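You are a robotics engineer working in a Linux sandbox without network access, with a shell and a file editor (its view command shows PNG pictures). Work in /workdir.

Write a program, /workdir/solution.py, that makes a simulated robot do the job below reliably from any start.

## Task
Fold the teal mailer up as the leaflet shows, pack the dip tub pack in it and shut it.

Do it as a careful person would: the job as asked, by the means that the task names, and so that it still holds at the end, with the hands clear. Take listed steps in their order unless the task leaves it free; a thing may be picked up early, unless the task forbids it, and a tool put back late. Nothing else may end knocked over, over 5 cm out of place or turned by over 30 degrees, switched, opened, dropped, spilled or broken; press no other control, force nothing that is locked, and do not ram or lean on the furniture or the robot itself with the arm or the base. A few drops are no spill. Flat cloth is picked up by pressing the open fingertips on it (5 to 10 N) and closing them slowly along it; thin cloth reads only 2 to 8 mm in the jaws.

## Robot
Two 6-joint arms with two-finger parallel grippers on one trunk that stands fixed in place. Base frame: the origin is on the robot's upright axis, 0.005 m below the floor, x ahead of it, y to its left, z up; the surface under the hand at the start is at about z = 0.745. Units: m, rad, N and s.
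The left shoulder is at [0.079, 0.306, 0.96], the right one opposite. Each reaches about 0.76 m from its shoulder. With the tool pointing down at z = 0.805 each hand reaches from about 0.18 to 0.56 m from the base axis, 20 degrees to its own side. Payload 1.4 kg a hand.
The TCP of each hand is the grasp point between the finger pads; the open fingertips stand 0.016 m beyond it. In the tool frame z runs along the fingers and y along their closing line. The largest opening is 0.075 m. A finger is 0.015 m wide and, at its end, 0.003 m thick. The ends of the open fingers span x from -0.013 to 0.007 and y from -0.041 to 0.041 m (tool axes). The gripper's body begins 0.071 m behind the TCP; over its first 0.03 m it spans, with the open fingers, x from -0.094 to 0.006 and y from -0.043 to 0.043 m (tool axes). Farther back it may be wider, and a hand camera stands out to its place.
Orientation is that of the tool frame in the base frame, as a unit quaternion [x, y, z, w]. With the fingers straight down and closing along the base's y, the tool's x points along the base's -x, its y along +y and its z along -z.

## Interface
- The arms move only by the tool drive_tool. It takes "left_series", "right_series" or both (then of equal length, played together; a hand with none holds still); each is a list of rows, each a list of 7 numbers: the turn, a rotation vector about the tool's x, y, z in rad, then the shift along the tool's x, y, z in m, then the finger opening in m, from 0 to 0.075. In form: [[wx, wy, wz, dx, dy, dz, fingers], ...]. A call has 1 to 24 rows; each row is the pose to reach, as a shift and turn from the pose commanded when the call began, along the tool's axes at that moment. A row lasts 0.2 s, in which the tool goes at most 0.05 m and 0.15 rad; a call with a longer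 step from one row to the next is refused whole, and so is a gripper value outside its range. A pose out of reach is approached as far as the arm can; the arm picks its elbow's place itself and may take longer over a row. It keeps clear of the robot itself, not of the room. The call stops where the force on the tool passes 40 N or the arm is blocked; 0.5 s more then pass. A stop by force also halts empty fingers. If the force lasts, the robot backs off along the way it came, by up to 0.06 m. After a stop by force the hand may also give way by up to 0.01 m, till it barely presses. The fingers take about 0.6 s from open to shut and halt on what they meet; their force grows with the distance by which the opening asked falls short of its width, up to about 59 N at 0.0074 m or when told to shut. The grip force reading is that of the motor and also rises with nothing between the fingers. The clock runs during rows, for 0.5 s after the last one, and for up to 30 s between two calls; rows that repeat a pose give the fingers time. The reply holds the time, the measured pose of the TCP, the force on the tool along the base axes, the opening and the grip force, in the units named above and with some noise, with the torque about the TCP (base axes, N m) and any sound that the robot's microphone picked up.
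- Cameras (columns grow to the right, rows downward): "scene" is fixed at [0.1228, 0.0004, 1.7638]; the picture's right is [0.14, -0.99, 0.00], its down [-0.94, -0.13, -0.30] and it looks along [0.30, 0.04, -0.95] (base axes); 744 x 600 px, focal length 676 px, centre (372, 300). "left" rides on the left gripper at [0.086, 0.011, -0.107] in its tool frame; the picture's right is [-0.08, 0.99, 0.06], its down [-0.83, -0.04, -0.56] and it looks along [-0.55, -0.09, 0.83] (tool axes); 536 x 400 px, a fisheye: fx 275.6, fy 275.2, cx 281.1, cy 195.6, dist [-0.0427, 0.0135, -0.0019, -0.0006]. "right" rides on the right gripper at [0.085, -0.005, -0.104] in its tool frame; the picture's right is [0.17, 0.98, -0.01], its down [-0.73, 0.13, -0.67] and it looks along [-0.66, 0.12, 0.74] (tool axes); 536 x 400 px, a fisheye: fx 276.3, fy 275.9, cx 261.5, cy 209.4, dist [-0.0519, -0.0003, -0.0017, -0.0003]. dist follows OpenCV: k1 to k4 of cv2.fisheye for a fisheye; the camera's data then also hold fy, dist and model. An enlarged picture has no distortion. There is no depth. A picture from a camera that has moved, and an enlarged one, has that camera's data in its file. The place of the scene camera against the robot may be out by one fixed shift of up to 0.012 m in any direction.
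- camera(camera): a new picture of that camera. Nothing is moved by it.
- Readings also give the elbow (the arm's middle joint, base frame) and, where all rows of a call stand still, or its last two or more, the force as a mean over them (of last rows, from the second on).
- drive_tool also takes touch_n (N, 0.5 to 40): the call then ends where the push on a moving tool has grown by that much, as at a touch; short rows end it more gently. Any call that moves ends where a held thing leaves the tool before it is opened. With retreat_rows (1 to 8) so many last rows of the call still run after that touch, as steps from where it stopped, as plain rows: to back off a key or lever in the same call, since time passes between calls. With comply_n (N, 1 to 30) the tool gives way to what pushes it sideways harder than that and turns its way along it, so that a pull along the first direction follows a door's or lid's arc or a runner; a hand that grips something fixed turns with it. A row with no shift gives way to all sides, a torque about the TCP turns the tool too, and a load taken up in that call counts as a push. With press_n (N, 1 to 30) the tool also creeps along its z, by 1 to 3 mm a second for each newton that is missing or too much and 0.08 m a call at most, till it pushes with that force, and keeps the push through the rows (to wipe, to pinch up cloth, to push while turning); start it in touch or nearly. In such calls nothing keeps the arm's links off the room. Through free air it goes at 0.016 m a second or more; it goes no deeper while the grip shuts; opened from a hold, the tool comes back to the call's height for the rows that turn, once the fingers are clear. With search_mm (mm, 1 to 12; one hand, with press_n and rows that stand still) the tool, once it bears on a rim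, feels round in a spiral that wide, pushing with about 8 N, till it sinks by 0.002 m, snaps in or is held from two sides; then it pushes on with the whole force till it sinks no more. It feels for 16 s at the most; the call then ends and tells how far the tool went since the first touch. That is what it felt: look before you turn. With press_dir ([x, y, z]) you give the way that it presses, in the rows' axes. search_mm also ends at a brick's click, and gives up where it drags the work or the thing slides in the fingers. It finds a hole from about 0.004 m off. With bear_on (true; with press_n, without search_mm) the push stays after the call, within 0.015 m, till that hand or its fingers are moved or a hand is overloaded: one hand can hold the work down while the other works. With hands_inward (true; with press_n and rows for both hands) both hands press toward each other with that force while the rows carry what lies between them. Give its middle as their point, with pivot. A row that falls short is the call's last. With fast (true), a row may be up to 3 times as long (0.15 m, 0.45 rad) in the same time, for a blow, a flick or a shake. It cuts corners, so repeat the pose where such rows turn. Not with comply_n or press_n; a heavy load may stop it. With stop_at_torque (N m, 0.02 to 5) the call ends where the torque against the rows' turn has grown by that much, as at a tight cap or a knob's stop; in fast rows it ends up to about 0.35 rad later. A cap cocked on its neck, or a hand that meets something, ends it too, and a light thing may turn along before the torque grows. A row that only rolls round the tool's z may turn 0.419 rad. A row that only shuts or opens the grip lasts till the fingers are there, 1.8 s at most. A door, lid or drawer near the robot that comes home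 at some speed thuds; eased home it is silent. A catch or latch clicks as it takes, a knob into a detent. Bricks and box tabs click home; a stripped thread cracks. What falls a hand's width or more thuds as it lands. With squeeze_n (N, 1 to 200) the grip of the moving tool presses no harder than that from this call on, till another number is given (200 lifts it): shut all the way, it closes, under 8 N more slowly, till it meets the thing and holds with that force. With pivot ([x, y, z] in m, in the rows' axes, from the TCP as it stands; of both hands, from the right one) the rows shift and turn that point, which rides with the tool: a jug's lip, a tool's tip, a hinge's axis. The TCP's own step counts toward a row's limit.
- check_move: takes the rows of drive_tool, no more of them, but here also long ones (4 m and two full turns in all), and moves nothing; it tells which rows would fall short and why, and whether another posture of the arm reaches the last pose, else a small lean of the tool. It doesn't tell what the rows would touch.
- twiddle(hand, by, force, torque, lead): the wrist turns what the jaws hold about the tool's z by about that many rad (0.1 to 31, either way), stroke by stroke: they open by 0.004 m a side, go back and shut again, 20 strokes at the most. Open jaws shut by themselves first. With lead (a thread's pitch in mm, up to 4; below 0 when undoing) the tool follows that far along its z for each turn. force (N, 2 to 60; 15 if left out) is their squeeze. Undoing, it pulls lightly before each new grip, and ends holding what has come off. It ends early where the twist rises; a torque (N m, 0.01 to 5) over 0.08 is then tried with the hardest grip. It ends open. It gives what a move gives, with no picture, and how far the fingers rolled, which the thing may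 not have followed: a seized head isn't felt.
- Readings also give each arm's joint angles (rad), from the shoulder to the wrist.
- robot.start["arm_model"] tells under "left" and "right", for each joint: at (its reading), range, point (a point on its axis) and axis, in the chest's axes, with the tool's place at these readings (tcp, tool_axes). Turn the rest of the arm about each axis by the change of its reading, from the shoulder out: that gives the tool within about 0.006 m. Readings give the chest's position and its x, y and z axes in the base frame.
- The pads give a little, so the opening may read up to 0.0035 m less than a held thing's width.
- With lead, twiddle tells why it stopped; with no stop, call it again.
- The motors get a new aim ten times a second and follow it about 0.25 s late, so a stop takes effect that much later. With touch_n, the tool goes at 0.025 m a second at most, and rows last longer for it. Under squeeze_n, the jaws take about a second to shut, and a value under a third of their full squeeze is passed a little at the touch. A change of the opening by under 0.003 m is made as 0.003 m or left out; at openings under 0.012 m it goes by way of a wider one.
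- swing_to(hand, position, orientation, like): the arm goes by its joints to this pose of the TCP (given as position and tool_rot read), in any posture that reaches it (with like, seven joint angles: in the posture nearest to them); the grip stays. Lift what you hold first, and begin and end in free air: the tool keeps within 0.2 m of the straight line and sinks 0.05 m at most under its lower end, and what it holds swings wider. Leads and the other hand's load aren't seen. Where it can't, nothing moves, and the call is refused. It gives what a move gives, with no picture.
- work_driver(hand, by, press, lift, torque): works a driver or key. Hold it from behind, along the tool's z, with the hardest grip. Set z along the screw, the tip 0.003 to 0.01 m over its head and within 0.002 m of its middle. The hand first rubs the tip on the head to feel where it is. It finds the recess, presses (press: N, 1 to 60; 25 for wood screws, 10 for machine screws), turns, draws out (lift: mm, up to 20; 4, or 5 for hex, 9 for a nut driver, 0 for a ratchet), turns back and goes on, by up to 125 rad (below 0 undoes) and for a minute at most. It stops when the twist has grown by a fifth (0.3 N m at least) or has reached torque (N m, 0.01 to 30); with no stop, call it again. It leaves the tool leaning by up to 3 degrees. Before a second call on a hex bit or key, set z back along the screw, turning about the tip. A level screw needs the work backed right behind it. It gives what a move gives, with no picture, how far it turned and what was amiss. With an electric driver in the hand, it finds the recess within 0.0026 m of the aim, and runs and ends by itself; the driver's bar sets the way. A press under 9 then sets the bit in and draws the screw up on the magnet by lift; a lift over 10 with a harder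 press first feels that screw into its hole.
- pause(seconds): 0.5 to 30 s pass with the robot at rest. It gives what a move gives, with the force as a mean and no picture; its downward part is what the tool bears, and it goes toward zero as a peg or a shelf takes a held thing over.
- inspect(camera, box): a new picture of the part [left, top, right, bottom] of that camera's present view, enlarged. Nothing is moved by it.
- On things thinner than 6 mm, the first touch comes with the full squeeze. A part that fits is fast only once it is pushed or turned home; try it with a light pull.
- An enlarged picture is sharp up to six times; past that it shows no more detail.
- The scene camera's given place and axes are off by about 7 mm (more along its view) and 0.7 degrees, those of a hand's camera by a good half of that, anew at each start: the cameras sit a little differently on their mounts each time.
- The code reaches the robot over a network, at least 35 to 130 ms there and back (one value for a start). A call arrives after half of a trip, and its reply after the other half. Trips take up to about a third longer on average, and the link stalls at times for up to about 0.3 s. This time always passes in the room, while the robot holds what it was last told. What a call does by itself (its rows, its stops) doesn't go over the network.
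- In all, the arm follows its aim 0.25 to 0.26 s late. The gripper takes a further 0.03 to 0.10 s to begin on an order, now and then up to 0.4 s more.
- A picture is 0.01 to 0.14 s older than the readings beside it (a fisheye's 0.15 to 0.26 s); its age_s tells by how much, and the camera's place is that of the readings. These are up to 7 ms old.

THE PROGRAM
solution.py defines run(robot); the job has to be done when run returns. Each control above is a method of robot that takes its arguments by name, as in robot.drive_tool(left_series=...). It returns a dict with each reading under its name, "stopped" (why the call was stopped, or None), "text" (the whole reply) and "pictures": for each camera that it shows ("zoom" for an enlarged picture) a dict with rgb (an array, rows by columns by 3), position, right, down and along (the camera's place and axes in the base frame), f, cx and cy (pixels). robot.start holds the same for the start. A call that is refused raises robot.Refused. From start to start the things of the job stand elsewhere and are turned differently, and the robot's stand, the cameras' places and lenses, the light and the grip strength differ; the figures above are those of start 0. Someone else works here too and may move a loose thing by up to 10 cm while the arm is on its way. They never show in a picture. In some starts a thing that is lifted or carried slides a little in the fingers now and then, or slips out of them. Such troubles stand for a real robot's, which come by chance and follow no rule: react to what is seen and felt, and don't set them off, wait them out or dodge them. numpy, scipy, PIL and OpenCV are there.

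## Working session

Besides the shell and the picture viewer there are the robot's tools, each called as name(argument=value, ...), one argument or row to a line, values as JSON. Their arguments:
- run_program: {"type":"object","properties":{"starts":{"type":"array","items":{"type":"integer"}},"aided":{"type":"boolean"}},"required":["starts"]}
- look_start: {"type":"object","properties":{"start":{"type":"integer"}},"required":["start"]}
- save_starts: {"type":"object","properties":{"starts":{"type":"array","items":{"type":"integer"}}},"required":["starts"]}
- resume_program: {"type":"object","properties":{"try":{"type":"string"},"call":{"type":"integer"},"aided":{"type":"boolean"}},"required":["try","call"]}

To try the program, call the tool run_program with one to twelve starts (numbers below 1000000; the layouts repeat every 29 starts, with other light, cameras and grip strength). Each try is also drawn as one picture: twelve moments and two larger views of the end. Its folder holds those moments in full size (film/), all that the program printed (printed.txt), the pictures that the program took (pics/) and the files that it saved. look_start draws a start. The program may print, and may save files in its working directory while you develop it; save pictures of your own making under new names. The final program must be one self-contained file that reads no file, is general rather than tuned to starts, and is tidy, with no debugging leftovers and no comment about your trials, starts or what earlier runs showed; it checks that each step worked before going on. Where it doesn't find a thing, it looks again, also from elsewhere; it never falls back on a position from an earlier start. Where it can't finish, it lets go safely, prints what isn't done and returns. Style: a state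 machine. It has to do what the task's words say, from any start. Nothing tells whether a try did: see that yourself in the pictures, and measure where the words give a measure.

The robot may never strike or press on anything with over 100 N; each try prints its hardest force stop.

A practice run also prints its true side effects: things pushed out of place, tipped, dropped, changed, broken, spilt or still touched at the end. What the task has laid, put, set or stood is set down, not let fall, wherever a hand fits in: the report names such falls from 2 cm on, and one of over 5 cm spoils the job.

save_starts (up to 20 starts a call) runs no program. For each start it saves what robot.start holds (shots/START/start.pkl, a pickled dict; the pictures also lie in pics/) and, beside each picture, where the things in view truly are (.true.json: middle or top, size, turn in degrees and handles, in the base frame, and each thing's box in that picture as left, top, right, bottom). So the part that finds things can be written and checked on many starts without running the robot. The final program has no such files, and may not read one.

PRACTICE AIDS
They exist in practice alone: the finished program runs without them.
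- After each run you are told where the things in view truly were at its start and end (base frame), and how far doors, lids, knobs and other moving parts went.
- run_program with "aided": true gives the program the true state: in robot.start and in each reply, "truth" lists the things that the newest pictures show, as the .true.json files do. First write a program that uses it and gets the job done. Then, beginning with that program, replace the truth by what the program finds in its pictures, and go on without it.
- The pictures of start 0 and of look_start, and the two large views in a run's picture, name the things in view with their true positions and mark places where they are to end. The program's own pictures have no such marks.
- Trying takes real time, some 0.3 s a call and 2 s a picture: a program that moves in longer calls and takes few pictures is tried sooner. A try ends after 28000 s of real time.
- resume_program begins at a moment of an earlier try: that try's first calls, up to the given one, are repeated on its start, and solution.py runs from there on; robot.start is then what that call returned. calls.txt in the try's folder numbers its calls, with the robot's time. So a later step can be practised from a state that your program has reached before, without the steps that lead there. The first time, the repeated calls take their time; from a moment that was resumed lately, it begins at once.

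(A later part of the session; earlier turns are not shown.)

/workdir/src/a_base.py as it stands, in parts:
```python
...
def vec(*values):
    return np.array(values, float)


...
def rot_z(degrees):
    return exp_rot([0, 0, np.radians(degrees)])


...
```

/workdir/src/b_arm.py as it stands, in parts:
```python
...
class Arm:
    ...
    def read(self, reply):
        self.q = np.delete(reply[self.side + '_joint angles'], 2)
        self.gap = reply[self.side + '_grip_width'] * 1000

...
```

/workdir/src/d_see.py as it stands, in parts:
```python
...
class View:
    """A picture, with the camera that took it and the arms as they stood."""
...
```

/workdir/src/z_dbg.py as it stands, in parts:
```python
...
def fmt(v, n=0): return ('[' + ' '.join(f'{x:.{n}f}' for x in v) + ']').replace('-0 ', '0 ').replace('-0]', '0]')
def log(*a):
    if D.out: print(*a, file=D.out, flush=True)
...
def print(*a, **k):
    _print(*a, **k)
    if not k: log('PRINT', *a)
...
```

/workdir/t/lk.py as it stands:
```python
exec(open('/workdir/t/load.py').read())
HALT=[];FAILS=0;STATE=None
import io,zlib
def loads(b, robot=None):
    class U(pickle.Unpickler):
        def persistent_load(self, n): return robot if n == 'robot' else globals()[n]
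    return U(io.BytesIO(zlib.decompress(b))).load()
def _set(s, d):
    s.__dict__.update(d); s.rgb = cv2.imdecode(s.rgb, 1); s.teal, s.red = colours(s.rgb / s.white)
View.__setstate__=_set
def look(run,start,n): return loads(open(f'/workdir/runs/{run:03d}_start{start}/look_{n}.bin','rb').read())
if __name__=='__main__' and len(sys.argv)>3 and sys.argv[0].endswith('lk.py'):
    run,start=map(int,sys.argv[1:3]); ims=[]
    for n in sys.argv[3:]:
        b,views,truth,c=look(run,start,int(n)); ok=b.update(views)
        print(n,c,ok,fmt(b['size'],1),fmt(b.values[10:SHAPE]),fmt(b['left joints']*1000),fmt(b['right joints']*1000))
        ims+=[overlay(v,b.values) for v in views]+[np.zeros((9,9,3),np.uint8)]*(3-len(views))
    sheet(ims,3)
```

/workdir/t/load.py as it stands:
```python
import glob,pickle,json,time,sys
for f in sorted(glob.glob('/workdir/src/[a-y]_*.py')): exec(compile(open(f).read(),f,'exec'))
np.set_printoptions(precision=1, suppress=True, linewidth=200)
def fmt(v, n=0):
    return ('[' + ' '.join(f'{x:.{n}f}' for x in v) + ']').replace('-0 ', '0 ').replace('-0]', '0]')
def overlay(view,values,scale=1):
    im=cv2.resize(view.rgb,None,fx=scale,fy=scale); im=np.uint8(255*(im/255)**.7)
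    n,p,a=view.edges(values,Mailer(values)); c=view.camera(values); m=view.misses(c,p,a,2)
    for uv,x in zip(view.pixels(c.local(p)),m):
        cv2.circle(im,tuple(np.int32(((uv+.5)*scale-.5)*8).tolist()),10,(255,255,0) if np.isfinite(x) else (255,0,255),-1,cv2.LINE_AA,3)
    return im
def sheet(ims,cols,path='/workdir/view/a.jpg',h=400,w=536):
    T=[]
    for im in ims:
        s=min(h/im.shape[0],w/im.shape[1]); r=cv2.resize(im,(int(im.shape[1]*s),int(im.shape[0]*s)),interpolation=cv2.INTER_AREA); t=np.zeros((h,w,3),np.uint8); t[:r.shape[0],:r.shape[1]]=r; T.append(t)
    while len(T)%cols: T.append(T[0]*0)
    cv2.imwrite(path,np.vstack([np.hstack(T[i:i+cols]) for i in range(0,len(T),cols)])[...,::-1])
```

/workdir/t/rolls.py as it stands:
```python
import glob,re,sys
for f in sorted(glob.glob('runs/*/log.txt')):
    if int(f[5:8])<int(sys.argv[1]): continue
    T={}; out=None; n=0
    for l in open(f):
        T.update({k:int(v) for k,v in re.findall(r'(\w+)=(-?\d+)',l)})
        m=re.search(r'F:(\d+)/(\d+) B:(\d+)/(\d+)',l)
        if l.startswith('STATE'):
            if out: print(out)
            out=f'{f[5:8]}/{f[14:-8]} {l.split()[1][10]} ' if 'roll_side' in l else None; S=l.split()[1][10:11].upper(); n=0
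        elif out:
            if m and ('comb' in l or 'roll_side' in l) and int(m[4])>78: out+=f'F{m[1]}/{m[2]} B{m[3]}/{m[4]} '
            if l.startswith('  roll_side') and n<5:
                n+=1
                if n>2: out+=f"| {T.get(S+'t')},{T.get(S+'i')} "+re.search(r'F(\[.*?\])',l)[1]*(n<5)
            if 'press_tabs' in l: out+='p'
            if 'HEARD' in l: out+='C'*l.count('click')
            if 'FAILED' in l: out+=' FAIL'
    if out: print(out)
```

run_program(
  starts=[22,8,20,4,12,10],
  aided=true,
)

```text
start 22: the program ran to its end; ended at 1064 s after 763 calls; force stops 0; side effects: none; picture: runs/088_start22/film.png
truly, at the start (base frame, m): teal mailer middle [0.342, 0.318, 0.74], turned -140.0 degrees; dip tub pack middle [0.33, 0.029, 0.759], turned -80.0 degrees; teal mailer inside top [0.345, 0.315, 0.742], turned -140.0 degrees; teal mailer right lid wing middle [0.37, 0.125, 0.74], turned to 0.0 degrees (shut 90.0, open 0.0); teal mailer right back ear middle [0.307, 0.181, 0.74], turned to 0.0 degrees (shut 90.0, open 0.0); teal mailer right outer wall middle [0.249, 0.239, 0.74], turned to -0.0 degrees (shut 90.0, open 0.0); teal mailer right front ear middle [0.202, 0.306, 0.74], turned to -0.0 degrees (shut 90.0, open 0.0); teal mailer right wall top middle [0.225, 0.22, 0.74], turned to 0.0 degrees (shut 90.0, open 0.0); teal mailer front wall middle [0.289, 0.381, 0.74], turned to 0.0 degrees (shut 90.0, open 0.0); teal mailer right inner wall middle [0.202, 0.2, 0.74], turned to 0.0 degrees (shut 90.0, open 0.0); teal mailer back wall middle [0.396, 0.254, 0.74], turned to -0.0 degrees (shut 90.0, open 0.0); teal mailer lid middle [0.448, 0.192, 0.74], turned to -0.0 degrees (shut 90.0, open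 0.0); teal mailer left front ear middle [0.377, 0.454, 0.74], turned to -0.0 degrees (shut 90.0, open 0.0); teal mailer tuck flap middle [0.498, 0.132, 0.74], turned to -0.0 degrees (shut 90.0, open 0.0); teal mailer left outer wall middle [0.435, 0.396, 0.74], turned to -0.0 degrees (shut 90.0, open 0.0); teal mailer left back ear middle [0.483, 0.329, 0.74], turned to 0.0 degrees (shut 90.0, open 0.0)
truly, at the end (base frame, m): teal mailer middle [0.38, -0.001, 0.74], turned -90.0 degrees
truly, parts that move: teal mailer right lid wing turns from 90 (shut) to 0 (open) degrees: 0 at the start, -0.3 to 163.2 on the way, 97.1 at the end; teal mailer right back ear turns from 90 (shut) to 0 (open) degrees: 0 at the start, -0.3 to 158.5 on the way, 89.5 at the end; teal mailer right outer wall turns from 90 (shut) to 0 (open) degrees: -0 at the start, -0.6 to 90.5 on the way, 89.6 at the end; teal mailer right front ear turns from 90 (shut) to 0 (open) degrees: -0 at the start, -0 to 164.7 on the way, 89.5 at the end; teal mailer right wall top turns from 90 (shut) to 0 (open) degrees: 0 at the start, 0 to 99.4 on the way, 80.2 at the end; teal mailer front wall turns from 90 (shut) to 0 (open) degrees: 0 at the start, -1.2 to 110.5 on the way, 89.1 at the end; teal mailer right inner wall turns from 90 (shut) to 0 (open) degrees: 0 at the start, 0 to 111.3 on the way, 99 at the end; teal mailer back wall turns from 90 (shut) to 0 (open) degrees: -0 at the start, -0 to 136.2 on the way, 91.3 at the end
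The mailer is folded, packed and shut.

start 8: the program ran to its end; ended at 1041 s after 796 calls; force stops 0; side effects: none; picture: runs/088_start8/film.png
truly, at the start (base frame, m): teal mailer middle [0.461, 0.311, 0.751], turned -121.0 degrees; dip tub pack middle [0.664, -0.042, 0.77], turned 66.0 degrees; teal mailer inside top [0.464, 0.31, 0.753], turned -121.0 degrees; teal mailer right front ear middle [0.337, 0.25, 0.751], turned to -0.0 degrees (shut 90.0, open 0.0); teal mailer front wall middle [0.395, 0.351, 0.751], turned to -0.0 degrees (shut 90.0, open 0.0); teal mailer right outer wall middle [0.397, 0.204, 0.751], turned to -0.0 degrees (shut 90.0, open 0.0); teal mailer right wall top middle [0.382, 0.178, 0.751], turned to 0.0 degrees (shut 90.0, open 0.0); teal mailer right inner wall middle [0.367, 0.153, 0.751], turned to 0.0 degrees (shut 90.0, open 0.0); teal mailer left front ear middle [0.456, 0.45, 0.751], turned to -0.0 degrees (shut 90.0, open 0.0); teal mailer right back ear middle [0.467, 0.173, 0.751], turned to 0.0 degrees (shut 90.0, open 0.0); teal mailer back wall middle [0.527, 0.272, 0.751], turned to -0.0 degrees (shut 90.0, open 0.0); teal mailer left outer wall middle [0.525, 0.419, 0.751], turned to -0.0 degrees (shut 90.0, open 0.0); teal mailer left wall top middle [0.541, 0.445, 0.751], turned to 0.0 degrees (shut 90.0, open 0.0); teal mailer right lid wing middle [0.538, 0.143, 0.751], turned to 0.0 degrees (shut 90.0, open 0.0); teal mailer left back ear middle [0.586, 0.373, 0.751], turned to 0.0 degrees (shut 90.0, open 0.0); teal mailer left inner wall middle [0.556, 0.47, 0.751], turned to 0.0 degrees (shut 90.0, open 0.0)
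truly, at the end (base frame, m): teal mailer middle [0.423, 0.048, 0.751], turned -97.0 degrees
truly, parts that move: teal mailer right front ear turns from 90 (shut) to 0 (open) degrees: -0 at the start, -0 to 165.5 on the way, 89.4 at the end; teal mailer front wall turns from 90 (shut) to 0 (open) degrees: -0 at the start, -0.6 to 108.5 on the way, 89.1 at the end; teal mailer right outer wall turns from 90 (shut) to 0 (open) degrees: -0 at the start, -1.3 to 90.5 on the way, 89.6 at the end; teal mailer right wall top turns from 90 (shut) to 0 (open) degrees: 0 at the start, -0.2 to 99.7 on the way, 80.2 at the end; teal mailer right inner wall turns from 90 (shut) to 0 (open) degrees: 0 at the start, -0.2 to 102.2 on the way, 98.9 at the end; teal mailer left front ear turns from 90 (shut) to 0 (open) degrees: -0 at the start, -0 to 164.5 on the way, 89.4 at the end; teal mailer right back ear turns from 90 (shut) to 0 (open) degrees: 0 at the start, 0 to 154.5 on the way, 89.4 at the end; teal mailer back wall turns from 90 (shut) to 0 (open) degrees: -0 at the start, -0 to 131.7 on the way, 91.3 at the end
The mailer is folded, packed and shut.

start 20: the program ran to its end; ended at 132 s after 76 calls; force stops 0; side effects: the hand isn't clear of dip pack; picture: runs/088_start20/film.png
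truly, at the start (base frame, m): teal mailer middle [0.47, 0.197, 0.739], turned -97.0 degrees; dip tub pack middle [0.666, -0.025, 0.758], turned 73.0 degrees; teal mailer inside top [0.474, 0.197, 0.741], turned -97.0 degrees; teal mailer front wall middle [0.386, 0.207, 0.739], turned to 0.0 degrees (shut 90.0, open 0.0); teal mailer left front ear middle [0.401, 0.323, 0.739], turned to -0.0 degrees (shut 90.0, open 0.0); teal mailer right front ear middle [0.374, 0.092, 0.739], turned to -0.0 degrees (shut 90.0, open 0.0); teal mailer left outer wall middle [0.485, 0.321, 0.739], turned to -0.0 degrees (shut 90.0, open 0.0); teal mailer left wall top middle [0.488, 0.353, 0.739], turned to 0.0 degrees (shut 90.0, open 0.0); teal mailer right outer wall middle [0.456, 0.074, 0.739], turned to -0.0 degrees (shut 90.0, open 0.0); teal mailer left inner wall middle [0.492, 0.384, 0.739], turned to 0.0 degrees (shut 90.0, open 0.0); teal mailer right wall top middle [0.452, 0.042, 0.739], turned to 0.0 degrees (shut 90.0, open 0.0); teal mailer back wall middle [0.555, 0.187, 0.739], turned to -0.0 degrees (shut 90.0, open 0.0); teal mailer left back ear middle [0.567, 0.303, 0.739], turned to 0.0 degrees (shut 90.0, open 0.0); teal mailer right inner wall middle [0.448, 0.01, 0.739], turned to 0.0 degrees (shut 90.0, open 0.0); teal mailer right back ear middle [0.54, 0.072, 0.739], turned to 0.0 degrees (shut 90.0, open 0.0); teal mailer lid middle [0.637, 0.178, 0.739], turned to -0.0 degrees (shut 90.0, open 0.0)
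truly, at the end (base frame, m): teal mailer middle [0.47, 0.197, 0.739], turned -97.0 degrees; dip tub pack middle [0.668, -0.027, 0.758], turned 76.0 degrees; teal mailer inside top [0.474, 0.197, 0.741], turned -97.0 degrees; teal mailer right lid wing middle [0.626, 0.073, 0.739], turned to 0.0 degrees (shut 90.0, open 0.0); teal mailer right back ear middle [0.54, 0.072, 0.739], turned to 0.0 degrees (shut 90.0, open 0.0); teal mailer tuck flap middle [0.716, 0.169, 0.739], turned to -0.0 degrees (shut 90.0, open 0.0); teal mailer lid middle [0.637, 0.178, 0.739], turned to -0.0 degrees (shut 90.0, open 0.0); teal mailer right inner wall middle [0.448, 0.01, 0.739], turned to 0.0 degrees (shut 90.0, open 0.0); teal mailer right wall top middle [0.452, 0.042, 0.739], turned to 0.0 degrees (shut 90.0, open 0.0); mailer leaflet middle [0.882, 0.096, 0.871], turned -92.0 degrees; teal mailer right outer wall middle [0.456, 0.074, 0.739], turned to -0.0 degrees (shut 90.0, open 0.0); teal mailer back wall middle [0.555, 0.187, 0.739], turned to -0.0 degrees (shut 90.0, open 0.0); teal mailer left front ear middle [0.401, 0.323, 0.739], turned to -0.0 degrees (shut 90.0, open 0.0); teal mailer left inner wall middle [0.492, 0.384, 0.739], turned to 0.0 degrees (shut 90.0, open 0.0); teal mailer left lid wing middle [0.65, 0.282, 0.739], turned to 0.0 degrees (shut 90.0, open 0.0); teal mailer left wall top middle [0.488, 0.353, 0.739], turned to 0.0 degrees (shut 90.0, open 0.0)
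truly, parts that move: teal mailer front wall turns from 90 (shut) to 0 (open) degrees: 0 at the start, 0 to 0 on the way, 0 at the end; teal mailer left front ear turns from 90 (shut) to 0 (open) degrees: -0 at the start, -0 to -0 on the way, -0 at the end; teal mailer right front ear turns from 90 (shut) to 0 (open) degrees: -0 at the start, -0 to -0 on the way, -0 at the end; teal mailer left outer wall turns from 90 (shut) to 0 (open) degrees: -0 at the start, -0 to -0 on the way, -0 at the end; teal mailer left wall top turns from 90 (shut) to 0 (open) degrees: 0 at the start, 0 to 0 on the way, 0 at the end; teal mailer right outer wall turns from 90 (shut) to 0 (open) degrees: -0 at the start, -0 to -0 on the way, -0 at the end; teal mailer left inner wall turns from 90 (shut) to 0 (open) degrees: 0 at the start, 0 to 0 on the way, 0 at the end; teal mailer right wall top turns from 90 (shut) to 0 (open) degrees: 0 at the start, 0 to 0 on the way, 0 at the end
park_pack: the pack is not where it was
park_pack: the pack is not where it was
park_pack: the pack is not where it was
HALT failed park_pack

start 4: the program ran to its end; ended at 940 s after 742 calls; force stops 0; side effects: none; picture: runs/088_start4/film.png
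truly, at the start (base frame, m): teal mailer middle [0.312, 0.12, 0.734], turned -111.0 degrees; dip tub pack middle [0.367, -0.157, 0.753], turned 137.0 degrees; teal mailer inside top [0.317, 0.118, 0.735], turned -111.0 degrees; teal mailer left outer wall middle [0.358, 0.24, 0.734], turned to -0.0 degrees (shut 90.0, open 0.0); teal mailer right back ear middle [0.348, -0.025, 0.734], turned to 0.0 degrees (shut 90.0, open 0.0); teal mailer left wall top middle [0.369, 0.269, 0.734], turned to 0.0 degrees (shut 90.0, open 0.0); teal mailer right wall top middle [0.256, -0.029, 0.734], turned to 0.0 degrees (shut 90.0, open 0.0); teal mailer right inner wall middle [0.245, -0.058, 0.734], turned to 0.0 degrees (shut 90.0, open 0.0); teal mailer left front ear middle [0.277, 0.265, 0.734], turned to -0.0 degrees (shut 90.0, open 0.0); teal mailer right outer wall middle [0.267, 0.0, 0.734], turned to -0.0 degrees (shut 90.0, open 0.0); teal mailer left back ear middle [0.435, 0.204, 0.734], turned to 0.0 degrees (shut 90.0, open 0.0); teal mailer left inner wall middle [0.38, 0.297, 0.734], turned to 0.0 degrees (shut 90.0, open 0.0); teal mailer right lid wing middle [0.434, -0.044, 0.734], turned to 0.0 degrees (shut 90.0, open 0.0); teal mailer front wall middle [0.232, 0.15, 0.734], turned to 0.0 degrees (shut 90.0, open 0.0); teal mailer back wall middle [0.393, 0.089, 0.734], turned to -0.0 degrees (shut 90.0, open 0.0); teal mailer right front ear middle [0.189, 0.035, 0.734], turned to -0.0 degrees (shut 90.0, open 0.0)
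truly, at the end (base frame, m): teal mailer middle [0.386, -0.012, 0.734], turned -93.0 degrees; teal mailer inside top [0.39, -0.012, 0.735], turned -93.0 degrees
truly, parts that move: teal mailer left outer wall turns from 90 (shut) to 0 (open) degrees: -0 at the start, -0.2 to 90.7 on the way, 89.6 at the end; teal mailer right back ear turns from 90 (shut) to 0 (open) degrees: 0 at the start, -0.5 to 161.2 on the way, 89.5 at the end; teal mailer left wall top turns from 90 (shut) to 0 (open) degrees: 0 at the start, 0 to 99.1 on the way, 78.6 at the end; teal mailer right wall top turns from 90 (shut) to 0 (open) degrees: 0 at the start, 0 to 99.5 on the way, 80.1 at the end; teal mailer right inner wall turns from 90 (shut) to 0 (open) degrees: 0 at the start, 0 to 111.8 on the way, 99 at the end; teal mailer left front ear turns from 90 (shut) to 0 (open) degrees: -0 at the start, -0 to 166 on the way, 89.5 at the end; teal mailer right outer wall turns from 90 (shut) to 0 (open) degrees: -0 at the start, -0.1 to 90.5 on the way, 89.6 at the end; teal mailer left back ear turns from 90 (shut) to 0 (open) degrees: 0 at the start, -0.3 to 165.3 on the way, 89.5 at the end
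park_pack: the pack is not where it was
The mailer is folded, packed and shut.

start 12: the program ran to its end; ended at 791 s after 624 calls; force stops 2, the hardest at 45 N; side effects: tub mailer left side is still touched; tub mailer right front ear is still touched; tub mailer right dust is still touched; tub mailer left dust is still touched; tub mailer right back ear is still touched; picture: runs/088_start12/film.png
truly, at the start (base frame, m): teal mailer middle [0.465, 0.18, 0.742], turned -93.0 degrees; dip tub pack middle [0.579, -0.075, 0.76], turned 39.0 degrees; teal mailer inside top [0.469, 0.18, 0.743], turned -93.0 degrees; teal mailer left front ear middle [0.39, 0.299, 0.742], turned to -0.0 degrees (shut 90.0, open 0.0); teal mailer front wall middle [0.383, 0.184, 0.742], turned to 0.0 degrees (shut 90.0, open 0.0); teal mailer left outer wall middle [0.471, 0.302, 0.742], turned to -0.0 degrees (shut 90.0, open 0.0); teal mailer left wall top middle [0.472, 0.332, 0.742], turned to 0.0 degrees (shut 90.0, open 0.0); teal mailer right front ear middle [0.378, 0.069, 0.742], turned to -0.0 degrees (shut 90.0, open 0.0); teal mailer left inner wall middle [0.474, 0.362, 0.742], turned to 0.0 degrees (shut 90.0, open 0.0); teal mailer right outer wall middle [0.459, 0.058, 0.742], turned to -0.0 degrees (shut 90.0, open 0.0); teal mailer left back ear middle [0.551, 0.291, 0.742], turned to 0.0 degrees (shut 90.0, open 0.0); teal mailer back wall middle [0.547, 0.176, 0.742], turned to -0.0 degrees (shut 90.0, open 0.0); teal mailer right wall top middle [0.457, 0.028, 0.742], turned to 0.0 degrees (shut 90.0, open 0.0); teal mailer right inner wall middle [0.455, -0.002, 0.742], turned to 0.0 degrees (shut 90.0, open 0.0); teal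 mailer right back ear middle [0.539, 0.061, 0.742], turned to 0.0 degrees (shut 90.0, open 0.0); teal mailer left lid wing middle [0.632, 0.274, 0.742], turned to 0.0 degrees (shut 90.0, open 0.0)
truly, at the end (base frame, m): teal mailer middle [0.416, -0.028, 0.742], turned -86.0 degrees; dip tub pack middle [0.591, -0.233, 0.76], turned 0.0 degrees; teal mailer inside top [0.42, -0.027, 0.743], turned -86.0 degrees; teal mailer left outer wall middle [0.41, 0.067, 0.769], turned to 89.9 degrees (shut 90.0, open 0.0); teal mailer right front ear middle [0.39, -0.113, 0.767], turned to 108.5 degrees (shut 90.0, open 0.0); teal mailer left inner wall middle [0.41, 0.06, 0.771], turned to 99.7 degrees (shut 90.0, open 0.0); teal mailer left wall top middle [0.41, 0.063, 0.797], turned to 79.5 degrees (shut 90.0, open 0.0); teal mailer right back ear middle [0.453, -0.113, 0.768], turned to 98.4 degrees (shut 90.0, open 0.0); teal mailer left front ear middle [0.38, 0.061, 0.767], turned to 90.4 degrees (shut 90.0, open 0.0); teal mailer left back ear middle [0.441, 0.065, 0.768], turned to 90.3 degrees (shut 90.0, open 0.0); teal mailer right outer wall middle [0.424, -0.146, 0.754], turned to 26.5 degrees (shut 90.0, open 0.0); teal mailer front wall middle [0.362, -0.031, 0.769], turned to 90.7 degrees (shut 90.0, open 0.0); teal mailer right wall top middle [0.426, -0.173, 0.768], turned to 1.3 degrees (shut 90.0, open 0.0); teal mailer back wall middle [0.471, -0.024, 0.769], turned to 88.6 degrees (shut 90.0, open 0.0); teal mailer right lid wing middle [0.481, -0.126, 0.849], turned to -0.0 degrees (shut 90.0, open 0.0); teal mailer left lid wing middle [0.469, 0.079, 0.849], turned to -2.9 degrees (shut 90.0, open 0.0)
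truly, parts that move: teal mailer left front ear turns from 90 (shut) to 0 (open) degrees: -0 at the start, -0 to 165.9 on the way, 90.4 at the end; teal mailer front wall turns from 90 (shut) to 0 (open) degrees: 0 at the start, -4.2 to 109.3 on the way, 90.7 at the end; teal mailer left outer wall turns from 90 (shut) to 0 (open) degrees: -0 at the start, -0.7 to 90.6 on the way, 89.9 at the end; teal mailer left wall top turns from 90 (shut) to 0 (open) degrees: 0 at the start, 0 to 99.1 on the way, 79.5 at the end; teal mailer right front ear turns from 90 (shut) to 0 (open) degrees: -0 at the start, -0 to 164.4 on the way, 108.5 at the end; teal mailer left inner wall turns from 90 (shut) to 0 (open) degrees: 0 at the start, 0 to 111.6 on the way, 99.7 at the end; teal mailer right outer wall turns from 90 (shut) to 0 (open) degrees: -0 at the start, -1.1 to 57.9 on the way, 26.5 at the end; teal mailer left back ear turns from 90 (shut) to 0 (open) degrees: 0 at the start, -0.1 to 159.4 on the way, 90.3 at the end
roll_side: the tabs of the left wall do not click
roll_side: a move was stopped in row 9 (left hand): the force on the tool passed its limit at 45 N (the readings are from after the stop); the commanded pose is now the measured one
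roll_side: a move was stopped in row 9 (left hand): the force on the tool passed its limit at 40 N (the readings are from after the stop); the commanded pose is now the measured one
HALT failed roll_side_left

start 10: the program ran to its end; ended at 994 s after 786 calls; force stops 0; side effects: none; picture: runs/088_start10/film.png
truly, at the start (base frame, m): teal mailer middle [0.326, 0.118, 0.733], turned -134.0 degrees; dip tub pack middle [0.486, -0.241, 0.752], turned -45.0 degrees; teal mailer inside top [0.329, 0.115, 0.735], turned -134.0 degrees; teal mailer front wall middle [0.266, 0.177, 0.733], turned to 0.0 degrees (shut 90.0, open 0.0); teal mailer right back ear middle [0.302, -0.025, 0.733], turned to 0.0 degrees (shut 90.0, open 0.0); teal mailer left front ear middle [0.35, 0.262, 0.733], turned to -0.0 degrees (shut 90.0, open 0.0); teal mailer right front ear middle [0.183, 0.09, 0.733], turned to -0.0 degrees (shut 90.0, open 0.0); teal mailer right wall top middle [0.215, 0.004, 0.733], turned to 0.0 degrees (shut 90.0, open 0.0); teal mailer right inner wall middle [0.193, -0.018, 0.733], turned to 0.0 degrees (shut 90.0, open 0.0); teal mailer left outer wall middle [0.415, 0.209, 0.733], turned to -0.0 degrees (shut 90.0, open 0.0); teal mailer back wall middle [0.387, 0.059, 0.733], turned to -0.0 degrees (shut 90.0, open 0.0); teal mailer right outer wall middle [0.237, 0.027, 0.733], turned to -0.0 degrees (shut 90.0, open 0.0); teal mailer right lid wing middle [0.371, -0.076, 0.733], turned to 0.0 degrees (shut 90.0, open 0.0); teal mailer left wall top middle [0.437, 0.232, 0.733], turned to 0.0 degrees (shut 90.0, open 0.0); teal mailer left back ear middle [0.469, 0.146, 0.733], turned to 0.0 degrees (shut 90.0,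 open 0.0); teal mailer left inner wall middle [0.459, 0.255, 0.733], turned to 0.0 degrees (shut 90.0, open 0.0)
truly, at the end (base frame, m): teal mailer middle [0.381, -0.004, 0.733], turned -92.0 degrees; teal mailer inside top [0.385, -0.005, 0.735], turned -92.0 degrees
truly, parts that move: teal mailer front wall turns from 90 (shut) to 0 (open) degrees: 0 at the start, -0.4 to 109 on the way, 89.3 at the end; teal mailer right back ear turns from 90 (shut) to 0 (open) degrees: 0 at the start, -0.2 to 160.7 on the way, 89.5 at the end; teal mailer left front ear turns from 90 (shut) to 0 (open) degrees: -0 at the start, -0 to 166.7 on the way, 89.5 at the end; teal mailer right front ear turns from 90 (shut) to 0 (open) degrees: -0 at the start, -0 to 165.1 on the way, 89.5 at the end; teal mailer right wall top turns from 90 (shut) to 0 (open) degrees: 0 at the start, 0 to 99.3 on the way, 80.5 at the end; teal mailer right inner wall turns from 90 (shut) to 0 (open) degrees: 0 at the start, 0 to 112 on the way, 98.7 at the end; teal mailer left outer wall turns from 90 (shut) to 0 (open) degrees: -0 at the start, -0.6 to 90.6 on the way, 89.6 at the end; teal mailer back wall turns from 90 (shut) to 0 (open) degrees: -0 at the start, -0 to 135.6 on the way, 91.1 at the end
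The mailer is folded, packed and shut.
```

```bash
cd /workdir; for s in 22 8 4 10; do echo "$s: $(grep STATE runs/088_start$s/log.txt | awk '{print $2}' | uniq -c | awk '$1>1{printf "%s x%s, ",$2,$1}') $(grep -o -E 'lid=9[0-9] flap=[0-9]+' runs/088_start$s/log.txt | tail -1) $(grep STATE runs/088_start$s/log.txt | tail -1)"; done; python3 t/rolls.py 88; sed -n '/STATE roll_side_left/,/FAILED/p' runs/088_start12/log.txt | grep -v -E "turn_for|stand_by" | cut -c1-120 | sed -n '12,32p'
```

```text
22: align x2,  lid=91 flap=88 STATE shut_lid call 704 t=961 real=1831
8: align x2, shut_lid x2,  lid=91 flap=88 STATE shut_lid call 742 t=961 real=1912
4:  lid=91 flap=88 STATE shut_lid call 683 t=860 real=1682
10: align x3,  lid=91 flap=88 STATE shut_lid call 727 t=914 real=1800
088/10 l F89/89 B90/90 F89/89 B78/79 F89/89 B86/87 F89/89 B87/87 | 60,11 [-4 2 -6]| 98,29 [0 1 -5]| 98,58 ppppCCp
088/10 r F89/90 B89/87 | 58,11 [-4 2 -6]| 99,28 [0 1 -5]| 99,54 pCCp
088/12 l F89/89 B88/88 F88/90 B88/88 | 61,11 [-3 2 -5]| 99,30 [1 1 -3]| 99,59 ppppp FAIL
088/12 l F90/90 B83/83 F90/90 B88/88 F88/90 B88/88 CC FAIL
088/12 l F90/90 B88/88 F90/90 B87/88 F89/90 B88/88  FAIL
088/22 l F89/90 B89/88 F88/90 B89/88 | 64,10 [-4 2 -5]| 99,29 [1 0 -3]| 99,58 ppppCCp
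088/22 r F89/90 B89/88 | 52,11 [-3 2 -5]| 99,27 [1 1 -4]| 99,54 pCCp
088/4 l F89/90 B88/88 F89/90 B88/88 | 65,10 [-3 2 -4]| 99,31 [1 1 -4]| 99,56 ppppCCp
088/4 r F89/90 B89/89 | 54,11 [-3 2 -5]| 100,26 [1 1 -5]| 100,55 pCCp
088/8 l F89/89 B89/89 F88/89 B88/88 | 63,11 [-3 2 -4]| 99,31 [1 0 -3]| 99,59 ppppCCp
088/8 r F89/90 B89/89 | 58,11 [-3 2 -4]| 100,31 [1 1 -4]| 100,55 pCCp
  let_go:924 l[144 -21 98] e[0 2 0] F[1 -1 0] Lfe=95 
  LOOK34 roll_side:1301 ok 482/507 [488 0 -92] d[2 -1 -1] dyaw-1 F:88/90 B:88/88 Rfe:97/91  0s
  roll_side:1315 l[226 -22 14] e[-1 -2 -1] F[0 0 0] 
  roll_side:1316 l[95 -5 82] e[-2 -5 -3] F[-1 1 0] g29.9 Lo=90 Lt=4 Li=3 
  roll_side:1318 l[73 -5 68] e[5 -5 -4] F[-3 2 -5] g39.7 Lt=61 Li=11 
  roll_side:1322 l[66 6 43] e[-1 6 8] F[1 1 -3] g29.3 Lt=99 Li=30 
  roll_side:1323 l[96 6 19] e[1 6 5] F[-1 0 -4] g25.8 Lbe=93 Li=59 
  roll_side:1327 l[95 4 18] e[-1 4 4] F[0 -1 1] g31.6 m[432 1 742 -91 0] Lfe=89 Lbe=90 Lt=91 Li=62 
  follow:356 l[97 -4 7] e[1 -4 -4] F[0 0 -3] g31.0 Lt=97 
  follow:356 l[97 -3 7] e[2 -3 -4] F[0 -1 0] g30.7 
  follow:356 l[97 -2 8] e[2 -2 -4] F[0 -1 0] g31.0 
  roll_side:1329 l[90 -3 8] e[-6 -3 -3] F[1 0 1] g8.4 Lt=68 Li=112 
  press_tabs:1344 l[90 -3 8] e[-5 -3 -4] F[1 0 1] g9.0 
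  roll_side:1327 l[94 0 15] e[-2 0 1] F[0 0 0] g32.2 Lo=88 Lt=72 Li=84 
  follow:356 l[99 -2 7] e[3 -2 -4] F[0 0 -2] g31.3 Lt=76 Li=86 
  follow:356 l[97 -3 8] e[1 -3 -4] F[0 -1 -1] g31.3 Li=84 
  roll_side:1329 l[90 -2 8] e[-6 -2 -3] F[1 0 1] g8.4 m[432 -1 742 -91 0] Lo=90 Lt=69 Li=111 
  press_tabs:1344 l[89 -2 9] e[-6 -2 -3] F[1 0 2] g9.0 
  press_tabs:1347 l[89 -8 4] e[-1 -6 -5] F[0 1 -15] g9.0 
  roll_side:1327 l[93 1 16] e[-2 1 1] F[0 0 -1] g31.9 Lt=75 Li=104 
  follow:356 l[98 -4 7] e[3 -4 -5] F[0 0 -1] g29.0 
```

```bash
cd /workdir && for r in 088_start10 088_start4 088_start8 087_start4 087_start6; do echo $r; grep -B1 -E "press_tabs|HEARD" runs/$r/log.txt | grep -v -e "^--" | sed -E 's/^ +(press_tabs|roll_side):[0-9]+ //; s/ +HEARD click, click/CC/' | tr '\n' '|' | sed 's/ |/|/g'; echo; done; grep -E "Lt=|Li=" runs/088_start4/log.txt | tail -3 | cut -c1-140
```

```text
088_start10
l[96 -4 10] e[-4 -4 -4] F[1 0 2] g8.5 Lt=69 Li=111|l[98 -4 10] e[-3 -4 -3] F[1 0 2] g8.5|l[99 -9 6] e[2 -5 -5] F[0 0 -16] g8.6|l[96 -1 13] e[-4 -1 -1] F[1 0 2] g8.5|l[96 -1 13] e[-4 -1 -1] F[1 -1 2] g8.8|l[98 -5 9] e[2 -4 -4] F[0 0 -16] g9.2 Lt=78|CC|l[99 -6 4] e[1 -1 -5] F[0 -1 -19] g9.2 Lt=80 Li=101|r[95 -2 12] e[-5 -2 -3] F[1 0 2] g8.5 m[386 4 733 -89 0] Ro=90 Rt=68 Ri=112|r[95 -2 12] e[-5 -2 -2] F[1 0 1] g9.0|CC|r[97 -7 5] e[2 -5 -8] F[0 -1 -13] g9.4 Rt=80 Ri=101|
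088_start4
l[95 -1 10] e[-7 -1 -2] F[2 -1 2] g8.3 m[386 -7 735 -91 0] Lt=68 Li=112|l[95 -2 11] e[-6 -2 -1] F[1 -1 2] g9.0|l[97 -6 5] e[2 -4 -6] F[0 -1 -13] g9.4 Lt=74 Li=106|l[94 1 12] e[-7 1 -1] F[2 -1 3] g8.5|l[95 0 11] e[-7 0 -1] F[1 -1 3] g8.8|l[96 -4 7] e[1 -4 -4] F[0 0 -15] g9.2 Lt=79|  follow:356 l[104 -4 9] e[3 -4 -3] F[-1 1 -3] g29.1|CC|l[94 0 12] e[-8 0 0] F[1 0 2] g8.5 Li=102|l[94 0 12] e[-7 0 0] F[1 0 1] g8.8|r[96 -4 10] e[-5 -4 -2] F[1 0 1] g8.3 Rt=68 Ri=112|r[96 -3 10] e[-5 -3 -2] F[1 0 1] g9.0|CC|r[97 -9 4] e[1 -5 -6] F[1 -1 -13] g9.4 Rt=80 Ri=101|
088_start8
l[94 0 9] e[-5 0 -2] F[1 -1 2] g8.3 m[432 -1 751 -91 0] Lo=90 Lt=69 Li=111|l[94 0 9] e[-5 0 -2] F[1 -1 2] g9.0|l[92 -5 4] e[-2 -5 -4] F[0 1 -15] g9.1 Lt=72 Li=108|l[94 0 9] e[-5 0 -1] F[1 -1 2] g8.3|l[95 -1 9] e[-4 -1 -2] F[1 -1 2] g9.0|l[93 -5 5] e[-2 -4 -4] F[0 1 -16] g9.0 Lt=79|CC|l[94 0 8] e[-5 0 -2] F[1 -1 1] g8.5|l[94 0 9] e[-5 0 -1] F[1 0 1] g9.0|r[94 -1 8] e[-5 -1 -2] F[1 -1 2] g8.6 Rt=78 Ri=102|r[95 -2 9] e[-4 -2 -1] F[1 0 1] g9.1|CC|r[94 -8 3] e[-1 -7 -6] F[1 0 -14] g9.1|
087_start4
l[94 4 14] e[-7 4 2] F[1 0 0] g8.5 m[386 -7 734 -91 0] Lt=69 Li=111|l[95 3 14] e[-7 3 2] F[1 -1 1] g9.0|CC|l[96 -1 9] e[2 -4 -5] F[0 0 -15] g9.4 Lt=80 Li=101|r[97 0 10] e[-5 0 -2] F[1 -2 4] g8.5 Rt=69 Ri=112|r[97 0 10] e[-4 0 -2] F[1 -2 4] g9.0|CC|r[98 -6 5] e[1 -5 -5] F[0 0 -14] g9.4 Rt=80 Ri=100|
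087_start6
l[89 -1 8] e[-5 -1 -2] F[1 -1 3] g8.4 m[388 0 744 -92 0] Lt=69 Li=111|l[89 -1 8] e[-5 -1 -2] F[1 -1 2] g9.0|l[90 -6 4] e[1 -4 -4] F[0 -1 -14] g9.0 Lt=73 Li=107|l[88 0 9] e[-6 0 -1] F[1 -1 2] g8.7|l[89 0 9] e[-5 0 -1] F[1 -1 2] g9.0|l[90 -4 6] e[1 -4 -4] F[0 0 -15] g9.0 Lt=79|  follow:355 l[97 -3 8] e[3 -3 -3] F[0 0 -2] g29.0|CC|l[88 0 9] e[-6 0 -1] F[1 -1 2] g8.7|l[89 0 9] e[-5 0 -1] F[1 0 2] g9.0|r[88 -2 8] e[-6 -2 -2] F[1 0 1] g8.4 Ro=90 Rt=68 Ri=112|r[88 -2 9] e[-6 -2 -2] F[1 0 0] g9.0|r[91 -5 5] e[2 -3 -4] F[0 0 -16] g9.3 m[387 2 744 -92 0] Rt=73 Ri=107|r[88 -1 10] e[-6 -1 -1] F[1 0 1] g8.7|r[88 0 10] e[-6 0 0] F[1 0 0] g9.0|r[91 -3 7] e[3 -3 -3] F[0 0 -17] g9.0 Rt=79|  follow:355 r[96 -3 7] e[2 -3 -3] F[0 0 -1] g29.0|CC|r[88 0 9] e[-6 0 -1] F[1 -1 2] g8.7|r[89 0 9] e[-6 0 -1] F[1 -1 1] g9.0|
  press_tabs:1347 l[96 -4 7] e[1 -4 -4] F[0 0 -15] g9.2 Lt=79 
  roll_side:1327 l[103 -2 14] e[2 -2 -1] F[0 0 0] g32.1 Li=100 
  roll_side:1329 l[94 0 12] e[-8 0 0] F[1 0 2] g8.5 Li=102 
```

```bash
cd /workdir && sed -n '/FAILED/,$p' runs/088_start12/log.txt | grep -v -E "turn_for|stand_by|look_around:[0-9]+ l|comb_ears|hold_front|pinch" | cut -c1-130 | sed -n '3,17p'; echo; sed -n '/STATE shut_lid/,$p' runs/088_start8/log.txt | grep -v -E "turn_for|stand_by|support|back_up" | sed -E 's/ r\[2.*F\[[-0-9 ]*\]//; s/^ +[a-z_]+:[0-9]+ //' | cut -c1-130 | sed -n '3,40p'
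```

```text
  let_go:924 l[88 -47 62] e[1 3 3] F[0 -1 1] g43.8 Li=100 
  let_go:924 r[90 -33 99] e[-1 2 4] F[0 0 -1] g37.4 F=83 B=83 
  LOOK35 look_around:938 ok 185/210 [489 -4 -91] d[2 -1 -1] dyaw-1 F:84/83 B:83/83 Lfe:76/90 Lbe:77/90 Lt:75/79 Li:104/100  2s
  LOOK36 look_around:938 BAD 10/168 [376 -32 -70] d[-59 -31 54] dyaw20 lift[0 88 0] F:88/83 B:88/83 Lfe:97/90 Lbe:96/90 Lt:75/79 L
  LOOK37 look_around:938 ok 192/211 [489 -4 -91] d[1 -1 -1] dyaw-1 F:83/83 B:83/83 Lfe:78/90 Lbe:78/90 Lt:75/79 Li:104/100  0s
  PACK scene False [591 -233 760 0 0]
STATE fold_ear_left_front call 442 t=568 real=1061
  centre:946 r[34 -69 25] e[0 1 0] F[0 0 -1] g2.3 m[422 -1 742 -91 0] 
  LOOK39 fold_ear:1212 ok 346/387 [477 -2 -91] d[0 0 -1] dyaw-0 F:89/90 B:83/83 Lfe:79/90 Lbe:78/90 Li:104/100  1s
  fold_ear:1214 l[121 -73 32] e[0 -2 -2] F[0 0 1] 
  fold_ear:1215 l[91 -12 28] e[21 12 -5] F[-10 -1 -3] m[421 -8 742 -92 0] 
  follow:356 l[84 -15 26] e[25 18 -6] F[-12 -2 -5] m[418 -15 742 -92 0] F=91 
  follow:356 l[83 -15 27] e[24 18 -6] F[-13 -2 -6] 
  follow:356 l[83 -15 27] e[24 18 -6] F[-13 -2 -6] 
  fold_ear:1219 l[101 -25 30] e[0 -2 -2] F[0 0 1] 

l[-14 24 200] e[-2 0 2] F[0 1 -2] g41.0 
l[-11 18 161] e[1 -6 -5] F[0 0 1] g41.0 lid=3 flap=75 
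l[-11 8 152] e[1 -6 2] F[0 1 -4] g41.0 lid=8 flap=86 
l[-11 -2 138] e[1 -6 3] F[0 1 -5] g35.0 lid=14 flap=102 
l[-11 -13 127] e[1 -1 6] F[-1 1 -6] g32.2 lid=23 flap=107 
l[-10 -30 107] e[2 -3 5] F[-1 3 -6] g32.3 lid=39 
l[-10 -39 84] e[2 -2 3] F[-1 4 -5] g32.3 m[436 -4 751 -91 0] lid=55 
l[-11 -35 76] e[1 5 6] F[-1 3 -4] g32.3 flap=117 
l[-13 -32 72] e[-1 9 14] F[-1 3 -4] g32.5 flap=124 
l[-15 -5 95] e[-3 13 16] F[0 -1 -3] g32.8 m[438 -7 751 -91 0] flap=119 
l[-19 -3 93] e[-7 17 19] F[-1 -1 -5] g40.2 m[436 -8 751 -92 0] flap=91 
l[-21 -6 86] e[-9 17 31] F[-2 0 -15] g43.4 lid=59 flap=84 
l[-14 -2 107] e[-2 3 5] F[0 0 -3] g40.3 lid=47 flap=78 
r[87 72 79] e[4 2 0] F[-1 0 -1] 
  LOOK64 shut_lid:1569 ok 361/466 [467 45 -96] d[-5 0 -1] dyaw0 F:90/90 B:91/91 Lw:109/96  3s
STATE shut_lid call 742 t=961 real=1912
l[-13 -49 155] e[-1 1 1] F[0 0 0] g40.2 
l[-10 -37 126] e[2 -4 -1] F[0 1 -1] g40.3 flap=73 
l[-11 -35 116] e[1 -6 -5] F[0 1 0] g40.3 lid=37 flap=88 
l[-10 -29 110] e[2 -9 -5] F[0 2 -1] g37.0 lid=40 flap=99 
l[-10 -24 114] e[2 -10 -4] F[0 2 -2] g33.3 
l[-9 -37 97] e[3 -10 -5] F[0 3 -3] g33.1 lid=52 flap=96 
l[-9 -44 79] e[3 -7 -2] F[-1 4 -3] g33.0 m[424 51 751 -97 0] lid=61 flap=99 
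l[-10 -41 71] e[2 -2 1] F[-1 4 -4] g33.3 flap=106 
l[-9 -43 57] e[3 -2 0] F[-1 4 -2] g33.0 lid=72 
l[-15 -13 84] e[-3 6 5] F[0 0 -2] g33.0 m[429 47 751 -97 0] lid=69 flap=104 
l[-17 -6 82] e[-5 14 8] F[0 -2 -1] g42.1 m[427 47 751 -97 0] 
l[-17 -14 54] e[-5 9 -1] F[1 -1 -5] g41.9 lid=91 flap=88 
l[-12 -5 100] e[0 -1 -2] F[0 0 1] g41.9 m[424 48 751 -97 0] 
r[85 76 76] e[3 2 -2] F[-1 0 0] 
  LOOK73 shut_lid:1569 ok 415/494 [468 41 -98] d[-5 0 -2] dyaw-1 F:89/89 B:92/91 lid:87/91 Lw:109/96  0s
PRINT The mailer is folded, packed and shut.
```

```bash
cd /workdir && cat > t/pk2.py <<'E'
exec(open('/workdir/t/lk.py').read())
import os
View.__setstate__=lambda s,d:None
for d in sorted(glob.glob('runs/*/log.txt')):
    run,st=int(d[5:8]),int(d[14:-8])
    if run<int(sys.argv[1]): continue
    last=None; out=''
    for n in range(30,200):
        if not os.path.exists(f'runs/{run:03d}_start{st}/look_{n}.bin'): continue
        b,v,T,c=look(run,st,n); t=T.get('dip tub pack'); m=T['teal mailer']
        p=vec(*t['centre'],t['yaw']/1000)*1000
        r=(p[:3]-vec(*m['centre'])*1000)@rot_z(m['yaw'])
        if np.abs(r).max()<60 and (last is None or np.abs(p-last).max()>1.5): out+=f" {c[:6]}{fmt(r[:2])}{(t['yaw']-m['yaw']+90)%180-90:.0f}"; last=p
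    if out: print(run,st,fmt(b['size']),out)
print(t['size'])
E
python3 t/pk2.py 87; sed -n '/STATE put_pack_in/,/STATE fold_flap/p' runs/088_start8/log.txt | grep -v -E "stand_by|look_around:[0-9]+ l" | cut -c1-110
```

```text
87 11 [101 55 64]  look_a[6 2]0 fold_f[4 2]1 fold_f[5 2]1 hold_f[1 3]1 fold_w[1 2]1 fold_w[0 2]1 fold_w[1 3]1 suppor[0 2]2
87 4 [100 58 55]  look_a[-5 8]-4 fold_f[-6 8]-3 fold_f[-5 9]-3 hold_f[-5 8]-3 fold_w[-4 8]-4 fold_w[-5 7]-3 suppor[-6 41]0 look_a[-12 33]0
87 6 [92 56 53]  look_a[-6 4]-5 fold_f[-5 5]-6 fold_f[-4 5]-6 hold_f[-5 5]-6 fold_w[-5 4]-6 fold_w[-5 4]-7 fold_w[-5 3]-7 suppor[-6 15]-5 look_a[-17 36]0 look_a[-16 36]0
88 10 [98 56 57]  look_a[-3 8]-1 fold_f[-4 7]-2 fold_f[-3 8]-1 hold_f[-4 7]-2 crease[-3 6]-2 suppor[-3 5]-2
88 22 [93 55 55]  look_a[-1 7]-2 fold_f[-1 6]-3 fold_f[-1 7]-2 hold_f[-4 8]-3 crease[-4 7]-3 back_u[-4 7]-3 suppor[-4 8]-3
88 4 [100 58 55]  look_a[-12 8]-5 fold_f[-12 8]-5 fold_f[-12 7]-5 crease[-12 7]-5 suppor[-12 6]-4
88 8 [97 50 53]  look_a[5 -6]-3 fold_f[2 -5]-3 fold_f[3 -5]-3 hold_f[-3 -4]-3 crease[-2 -4]-3 crease[-16 2]-1 back_u[-16 1]-1 suppor[-6 5]0 suppor[-7 6]0
[0.135, 0.047, 0.04]
STATE put_pack_in call 473 t=630 real=1186
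  take_pack:1388 r[227 186 100] e[-1 -1 -1] F[0 0 0] g73.4 
  PACK right [605 -233 179] [610 -231 770 0 0]
  take_pack:1394 r[231 185 46] e[2 -5 -8] F[0 -2 6] g73.4 
  PACK right [608 -235 179] [610 -231 770 0 0]
  take_pack:1394 r[232 191 17] e[1 -1 1] F[0 0 1] g73.4 
  pinch:911 r[230 195 18] e[-1 3 2] F[0 0 -1] g41.6 
  put_pack_in:1432 r[217 -15 30] e[0 0 -1] F[0 0 1] g41.6 
  LOOK37 put_pack_in:1433 ok 171/194 [475 2 -92] d[-4 0 -1] dyaw-0 F:89/89 B:89/89  0s
  put_pack_in:1436 r[0 -4 82] e[0 -1 2] F[0 0 1] g41.6 
  set_pack_down:1401 r[-2 3 24] e[-2 3 5] F[0 0 -2] g41.6 m[429 4 753 -92 1] 
  set_pack_down:1403 r[0 2 96] e[0 2 2] F[0 0 0] g57.6 m[438 1 751 -90 0] 
  put_pack_in:1439 r[129 -40 120] e[1 0 0] F[0 0 0] g57.6 
  LOOK38 look_around:938 ok 174/191 [484 1 -90] d[-4 0 -1] dyaw-0 F:89/89 B:89/89  0s
  PACK scene [428 -5 87] [432 -4 773 87 0]
STATE fold_flap call 503 t=672 real=1241
```

```bash
cd /workdir; for r in 087_start11 087_start4 087_start6 088_start10 088_start22 088_start4 088_start8; do echo $r $(sed -n '/STATE put_pack_in/,/STATE fold_flap/p' runs/$r/log.txt | grep -E "PACK|pinch|set_pack_down:.*g41|LOOK.*look_around" | sed -E 's/ F[:\[].*//; s/^ +//; s/LOOK.* ok [0-9/]+/box/; s/ [0-9]+ (-?[0-9]+) 0\]/ \1]/; s/[a-z_]+:[0-9]+ r\[[-0-9 ]*\]//; s/PACK (right|scene)//' | tr '\n' '|'); done; grep -E "PACK|take_pack" runs/088_start20/log.txt | head -8;  grep -E "PACK|take_pack" runs/088_start4/log.txt | head -9
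```

```text
087_start11 [577 -141 156] [583 -139 157]| [579 -142 156] [583 -139 157]| e[0 -2 -2]| e[-1 1 -3]|box [437 -7 -101] d[-7 -2 3] dyaw-0| [384 -1 79] [391 0 -101]|
087_start4 [553 -161 172] [551 -167 173]| [554 -161 174] [551 -167 173]| e[2 0 -1]| e[-11 21 19]|box [451 -2 -90] d[0 5 0] dyaw0| [401 3 87] [400 -2 -94]|
087_start6 [502 -196 88] [502 -195 -93]| [503 -196 87] [502 -195 -93]| e[1 1 -1]|box [448 -3 -92] d[1 -3 -2] dyaw0| [397 6 82] [395 7 -97]|
088_start10 [555 -235 1] [554 -233 1]| [553 -235 1] [554 -233 1]| e[-1 3 3]| e[-10 20 17]|box [446 6 -89] d[1 -2 -2] dyaw0| [398 7 90] [397 10 90]|
088_start22 [562 -237 179] [566 -231 -180]| [563 -238 1] [566 -231 -180]| e[1 2 3]| e[-10 16 13]|box [442 2 -91] d[-2 -5 0] dyaw-0| [394 -1 87] [396 9 -93]|
088_start4 [558 -236 180] [556 -240 -180]| [557 -237 180] [556 -240 -180]| e[2 -1 -1]|box [449 4 -92] d[0 5 0] dyaw-0| [399 18 83] [398 13 -97]|
088_start8 [605 -233 179] [610 -231 0]| [608 -235 179] [610 -231 0]| e[-1 3 2]| e[-2 3 5]|box [484 1 -90] d[-4 0 -1] dyaw-0| [428 -5 87] [432 -4 87]|
  PACK scene [649 -20 72] [666 -25 758 73 0]
  PACK scene [651 -26 72] [666 -25 758 73 0]
  take_pack:1388 r[199 219 104] e[0 0 3] F[3 -3 3] g74.9 
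  PACK right [665 -13 74] [666 -25 758 73 0]
  take_pack:1394 r[184 230 56] e[-1 -2 2] F[3 -3 3] g74.9 
  PACK right False [666 -25 758 73 0]
  PACK scene [654 -27 76] [668 -27 758 76 0]
  take_pack:1388 r[199 223 100] e[-1 1 -1] F[3 -3 2] g74.9 
  PACK scene [370 -144 138] [367 -157 753 137 0]
  PACK scene [370 -152 138] [367 -157 753 137 0]
  take_pack:1388 r[237 150 102] e[-1 0 1] F[0 0 -1] g75.0 
  PACK right [370 -153 137] [367 -157 753 137 0]
  take_pack:1394 r[241 150 54] e[2 0 0] F[0 0 1] g75.0 
  PACK right [467 -163 138] [467 -168 753 137 0]
  PACK scene [469 -163 137] [467 -168 753 137 0]
  take_pack:1388 r[213 245 101] e[-1 -1 0] F[0 0 0] g75.0 
  PACK right [471 -165 138] [467 -168 753 137 0]
```

```bash
cd /workdir && for r in 088_start10 088_start4 087_start6; do grep -B2 -A1 -E "set_pack_down:(1401|1397)" runs/$r/log.txt | tail -4 | cut -c1-130; done; python3 - <<'E'
import pickle,numpy as np
np.set_printoptions(precision=2,suppress=True)
M=pickle.load(open('/workdir/runs/088_start10/moves.pkl','rb'))
for m in [m for m in M if m[0].startswith(('put_pack','set_pack'))][-4:-1]: print(m[0],m[2],((m[3]-m[2])*1000).round())
E
```

```text
  LOOK41 put_pack_in:1433 ok 208/242 [445 6 -89] d[1 -3 -2] dyaw-0 F:89/90 B:90/89  0s
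  put_pack_in:1436 r[1 -2 86] e[1 1 3] F[0 0 1] g41.8 
  set_pack_down:1401 r[-10 20 36] e[-10 20 17] F[0 -1 -5] g41.6 m[388 8 738 -89 5] flap=2 
  set_pack_down:1403 r[-1 2 97] e[-1 2 3] F[0 0 -1] g57.6 m[389 7 733 -89 0] lid=-1 
  LOOK40 put_pack_in:1433 ok 230/261 [447 4 -92] d[1 5 0] dyaw1 F:89/90 B:89/89  0s
  put_pack_in:1436 r[-1 -2 83] e[-1 1 2] F[0 0 0] g42.0 
  set_pack_down:1401 r[-15 19 37] e[-15 19 17] F[1 -1 -4] g42.0 m[388 2 737 -93 3] 
  set_pack_down:1403 r[-2 2 97] e[-2 1 3] F[0 0 1] g58.0 m[390 1 734 -92 0] 
  LOOK37 put_pack_in:1429 ok 208/237 [444 -3 -92] d[1 -3 -2] dyaw0 F:90/91 B:90/90  0s
  put_pack_in:1432 r[0 -2 81] e[0 1 2] F[0 0 1] g40.9 
  set_pack_down:1397 r[-7 15 33] e[-7 15 14] F[0 -1 -5] g40.9 m[387 2 746 -92 3] 
  set_pack_down:1399 r[-2 3 97] e[-2 3 3] F[0 0 -2] g56.8 m[391 1 744 -92 0] lid=-1 
put_pack_in:1436 [ 0.7   0.67  1.51  0.75  1.27 -0.82] [  8.  26. -27.  15.   9.  12.]
set_pack_down:1401 [ 0.69  0.78  1.55  0.53  1.28 -0.83] [ 1. 56. 24. 39.  7. -7.]
set_pack_down:1403 [ 0.69  0.67  1.46  0.8   1.26 -0.82] [  8. -17. -14.  18.  -9.   7.]
```

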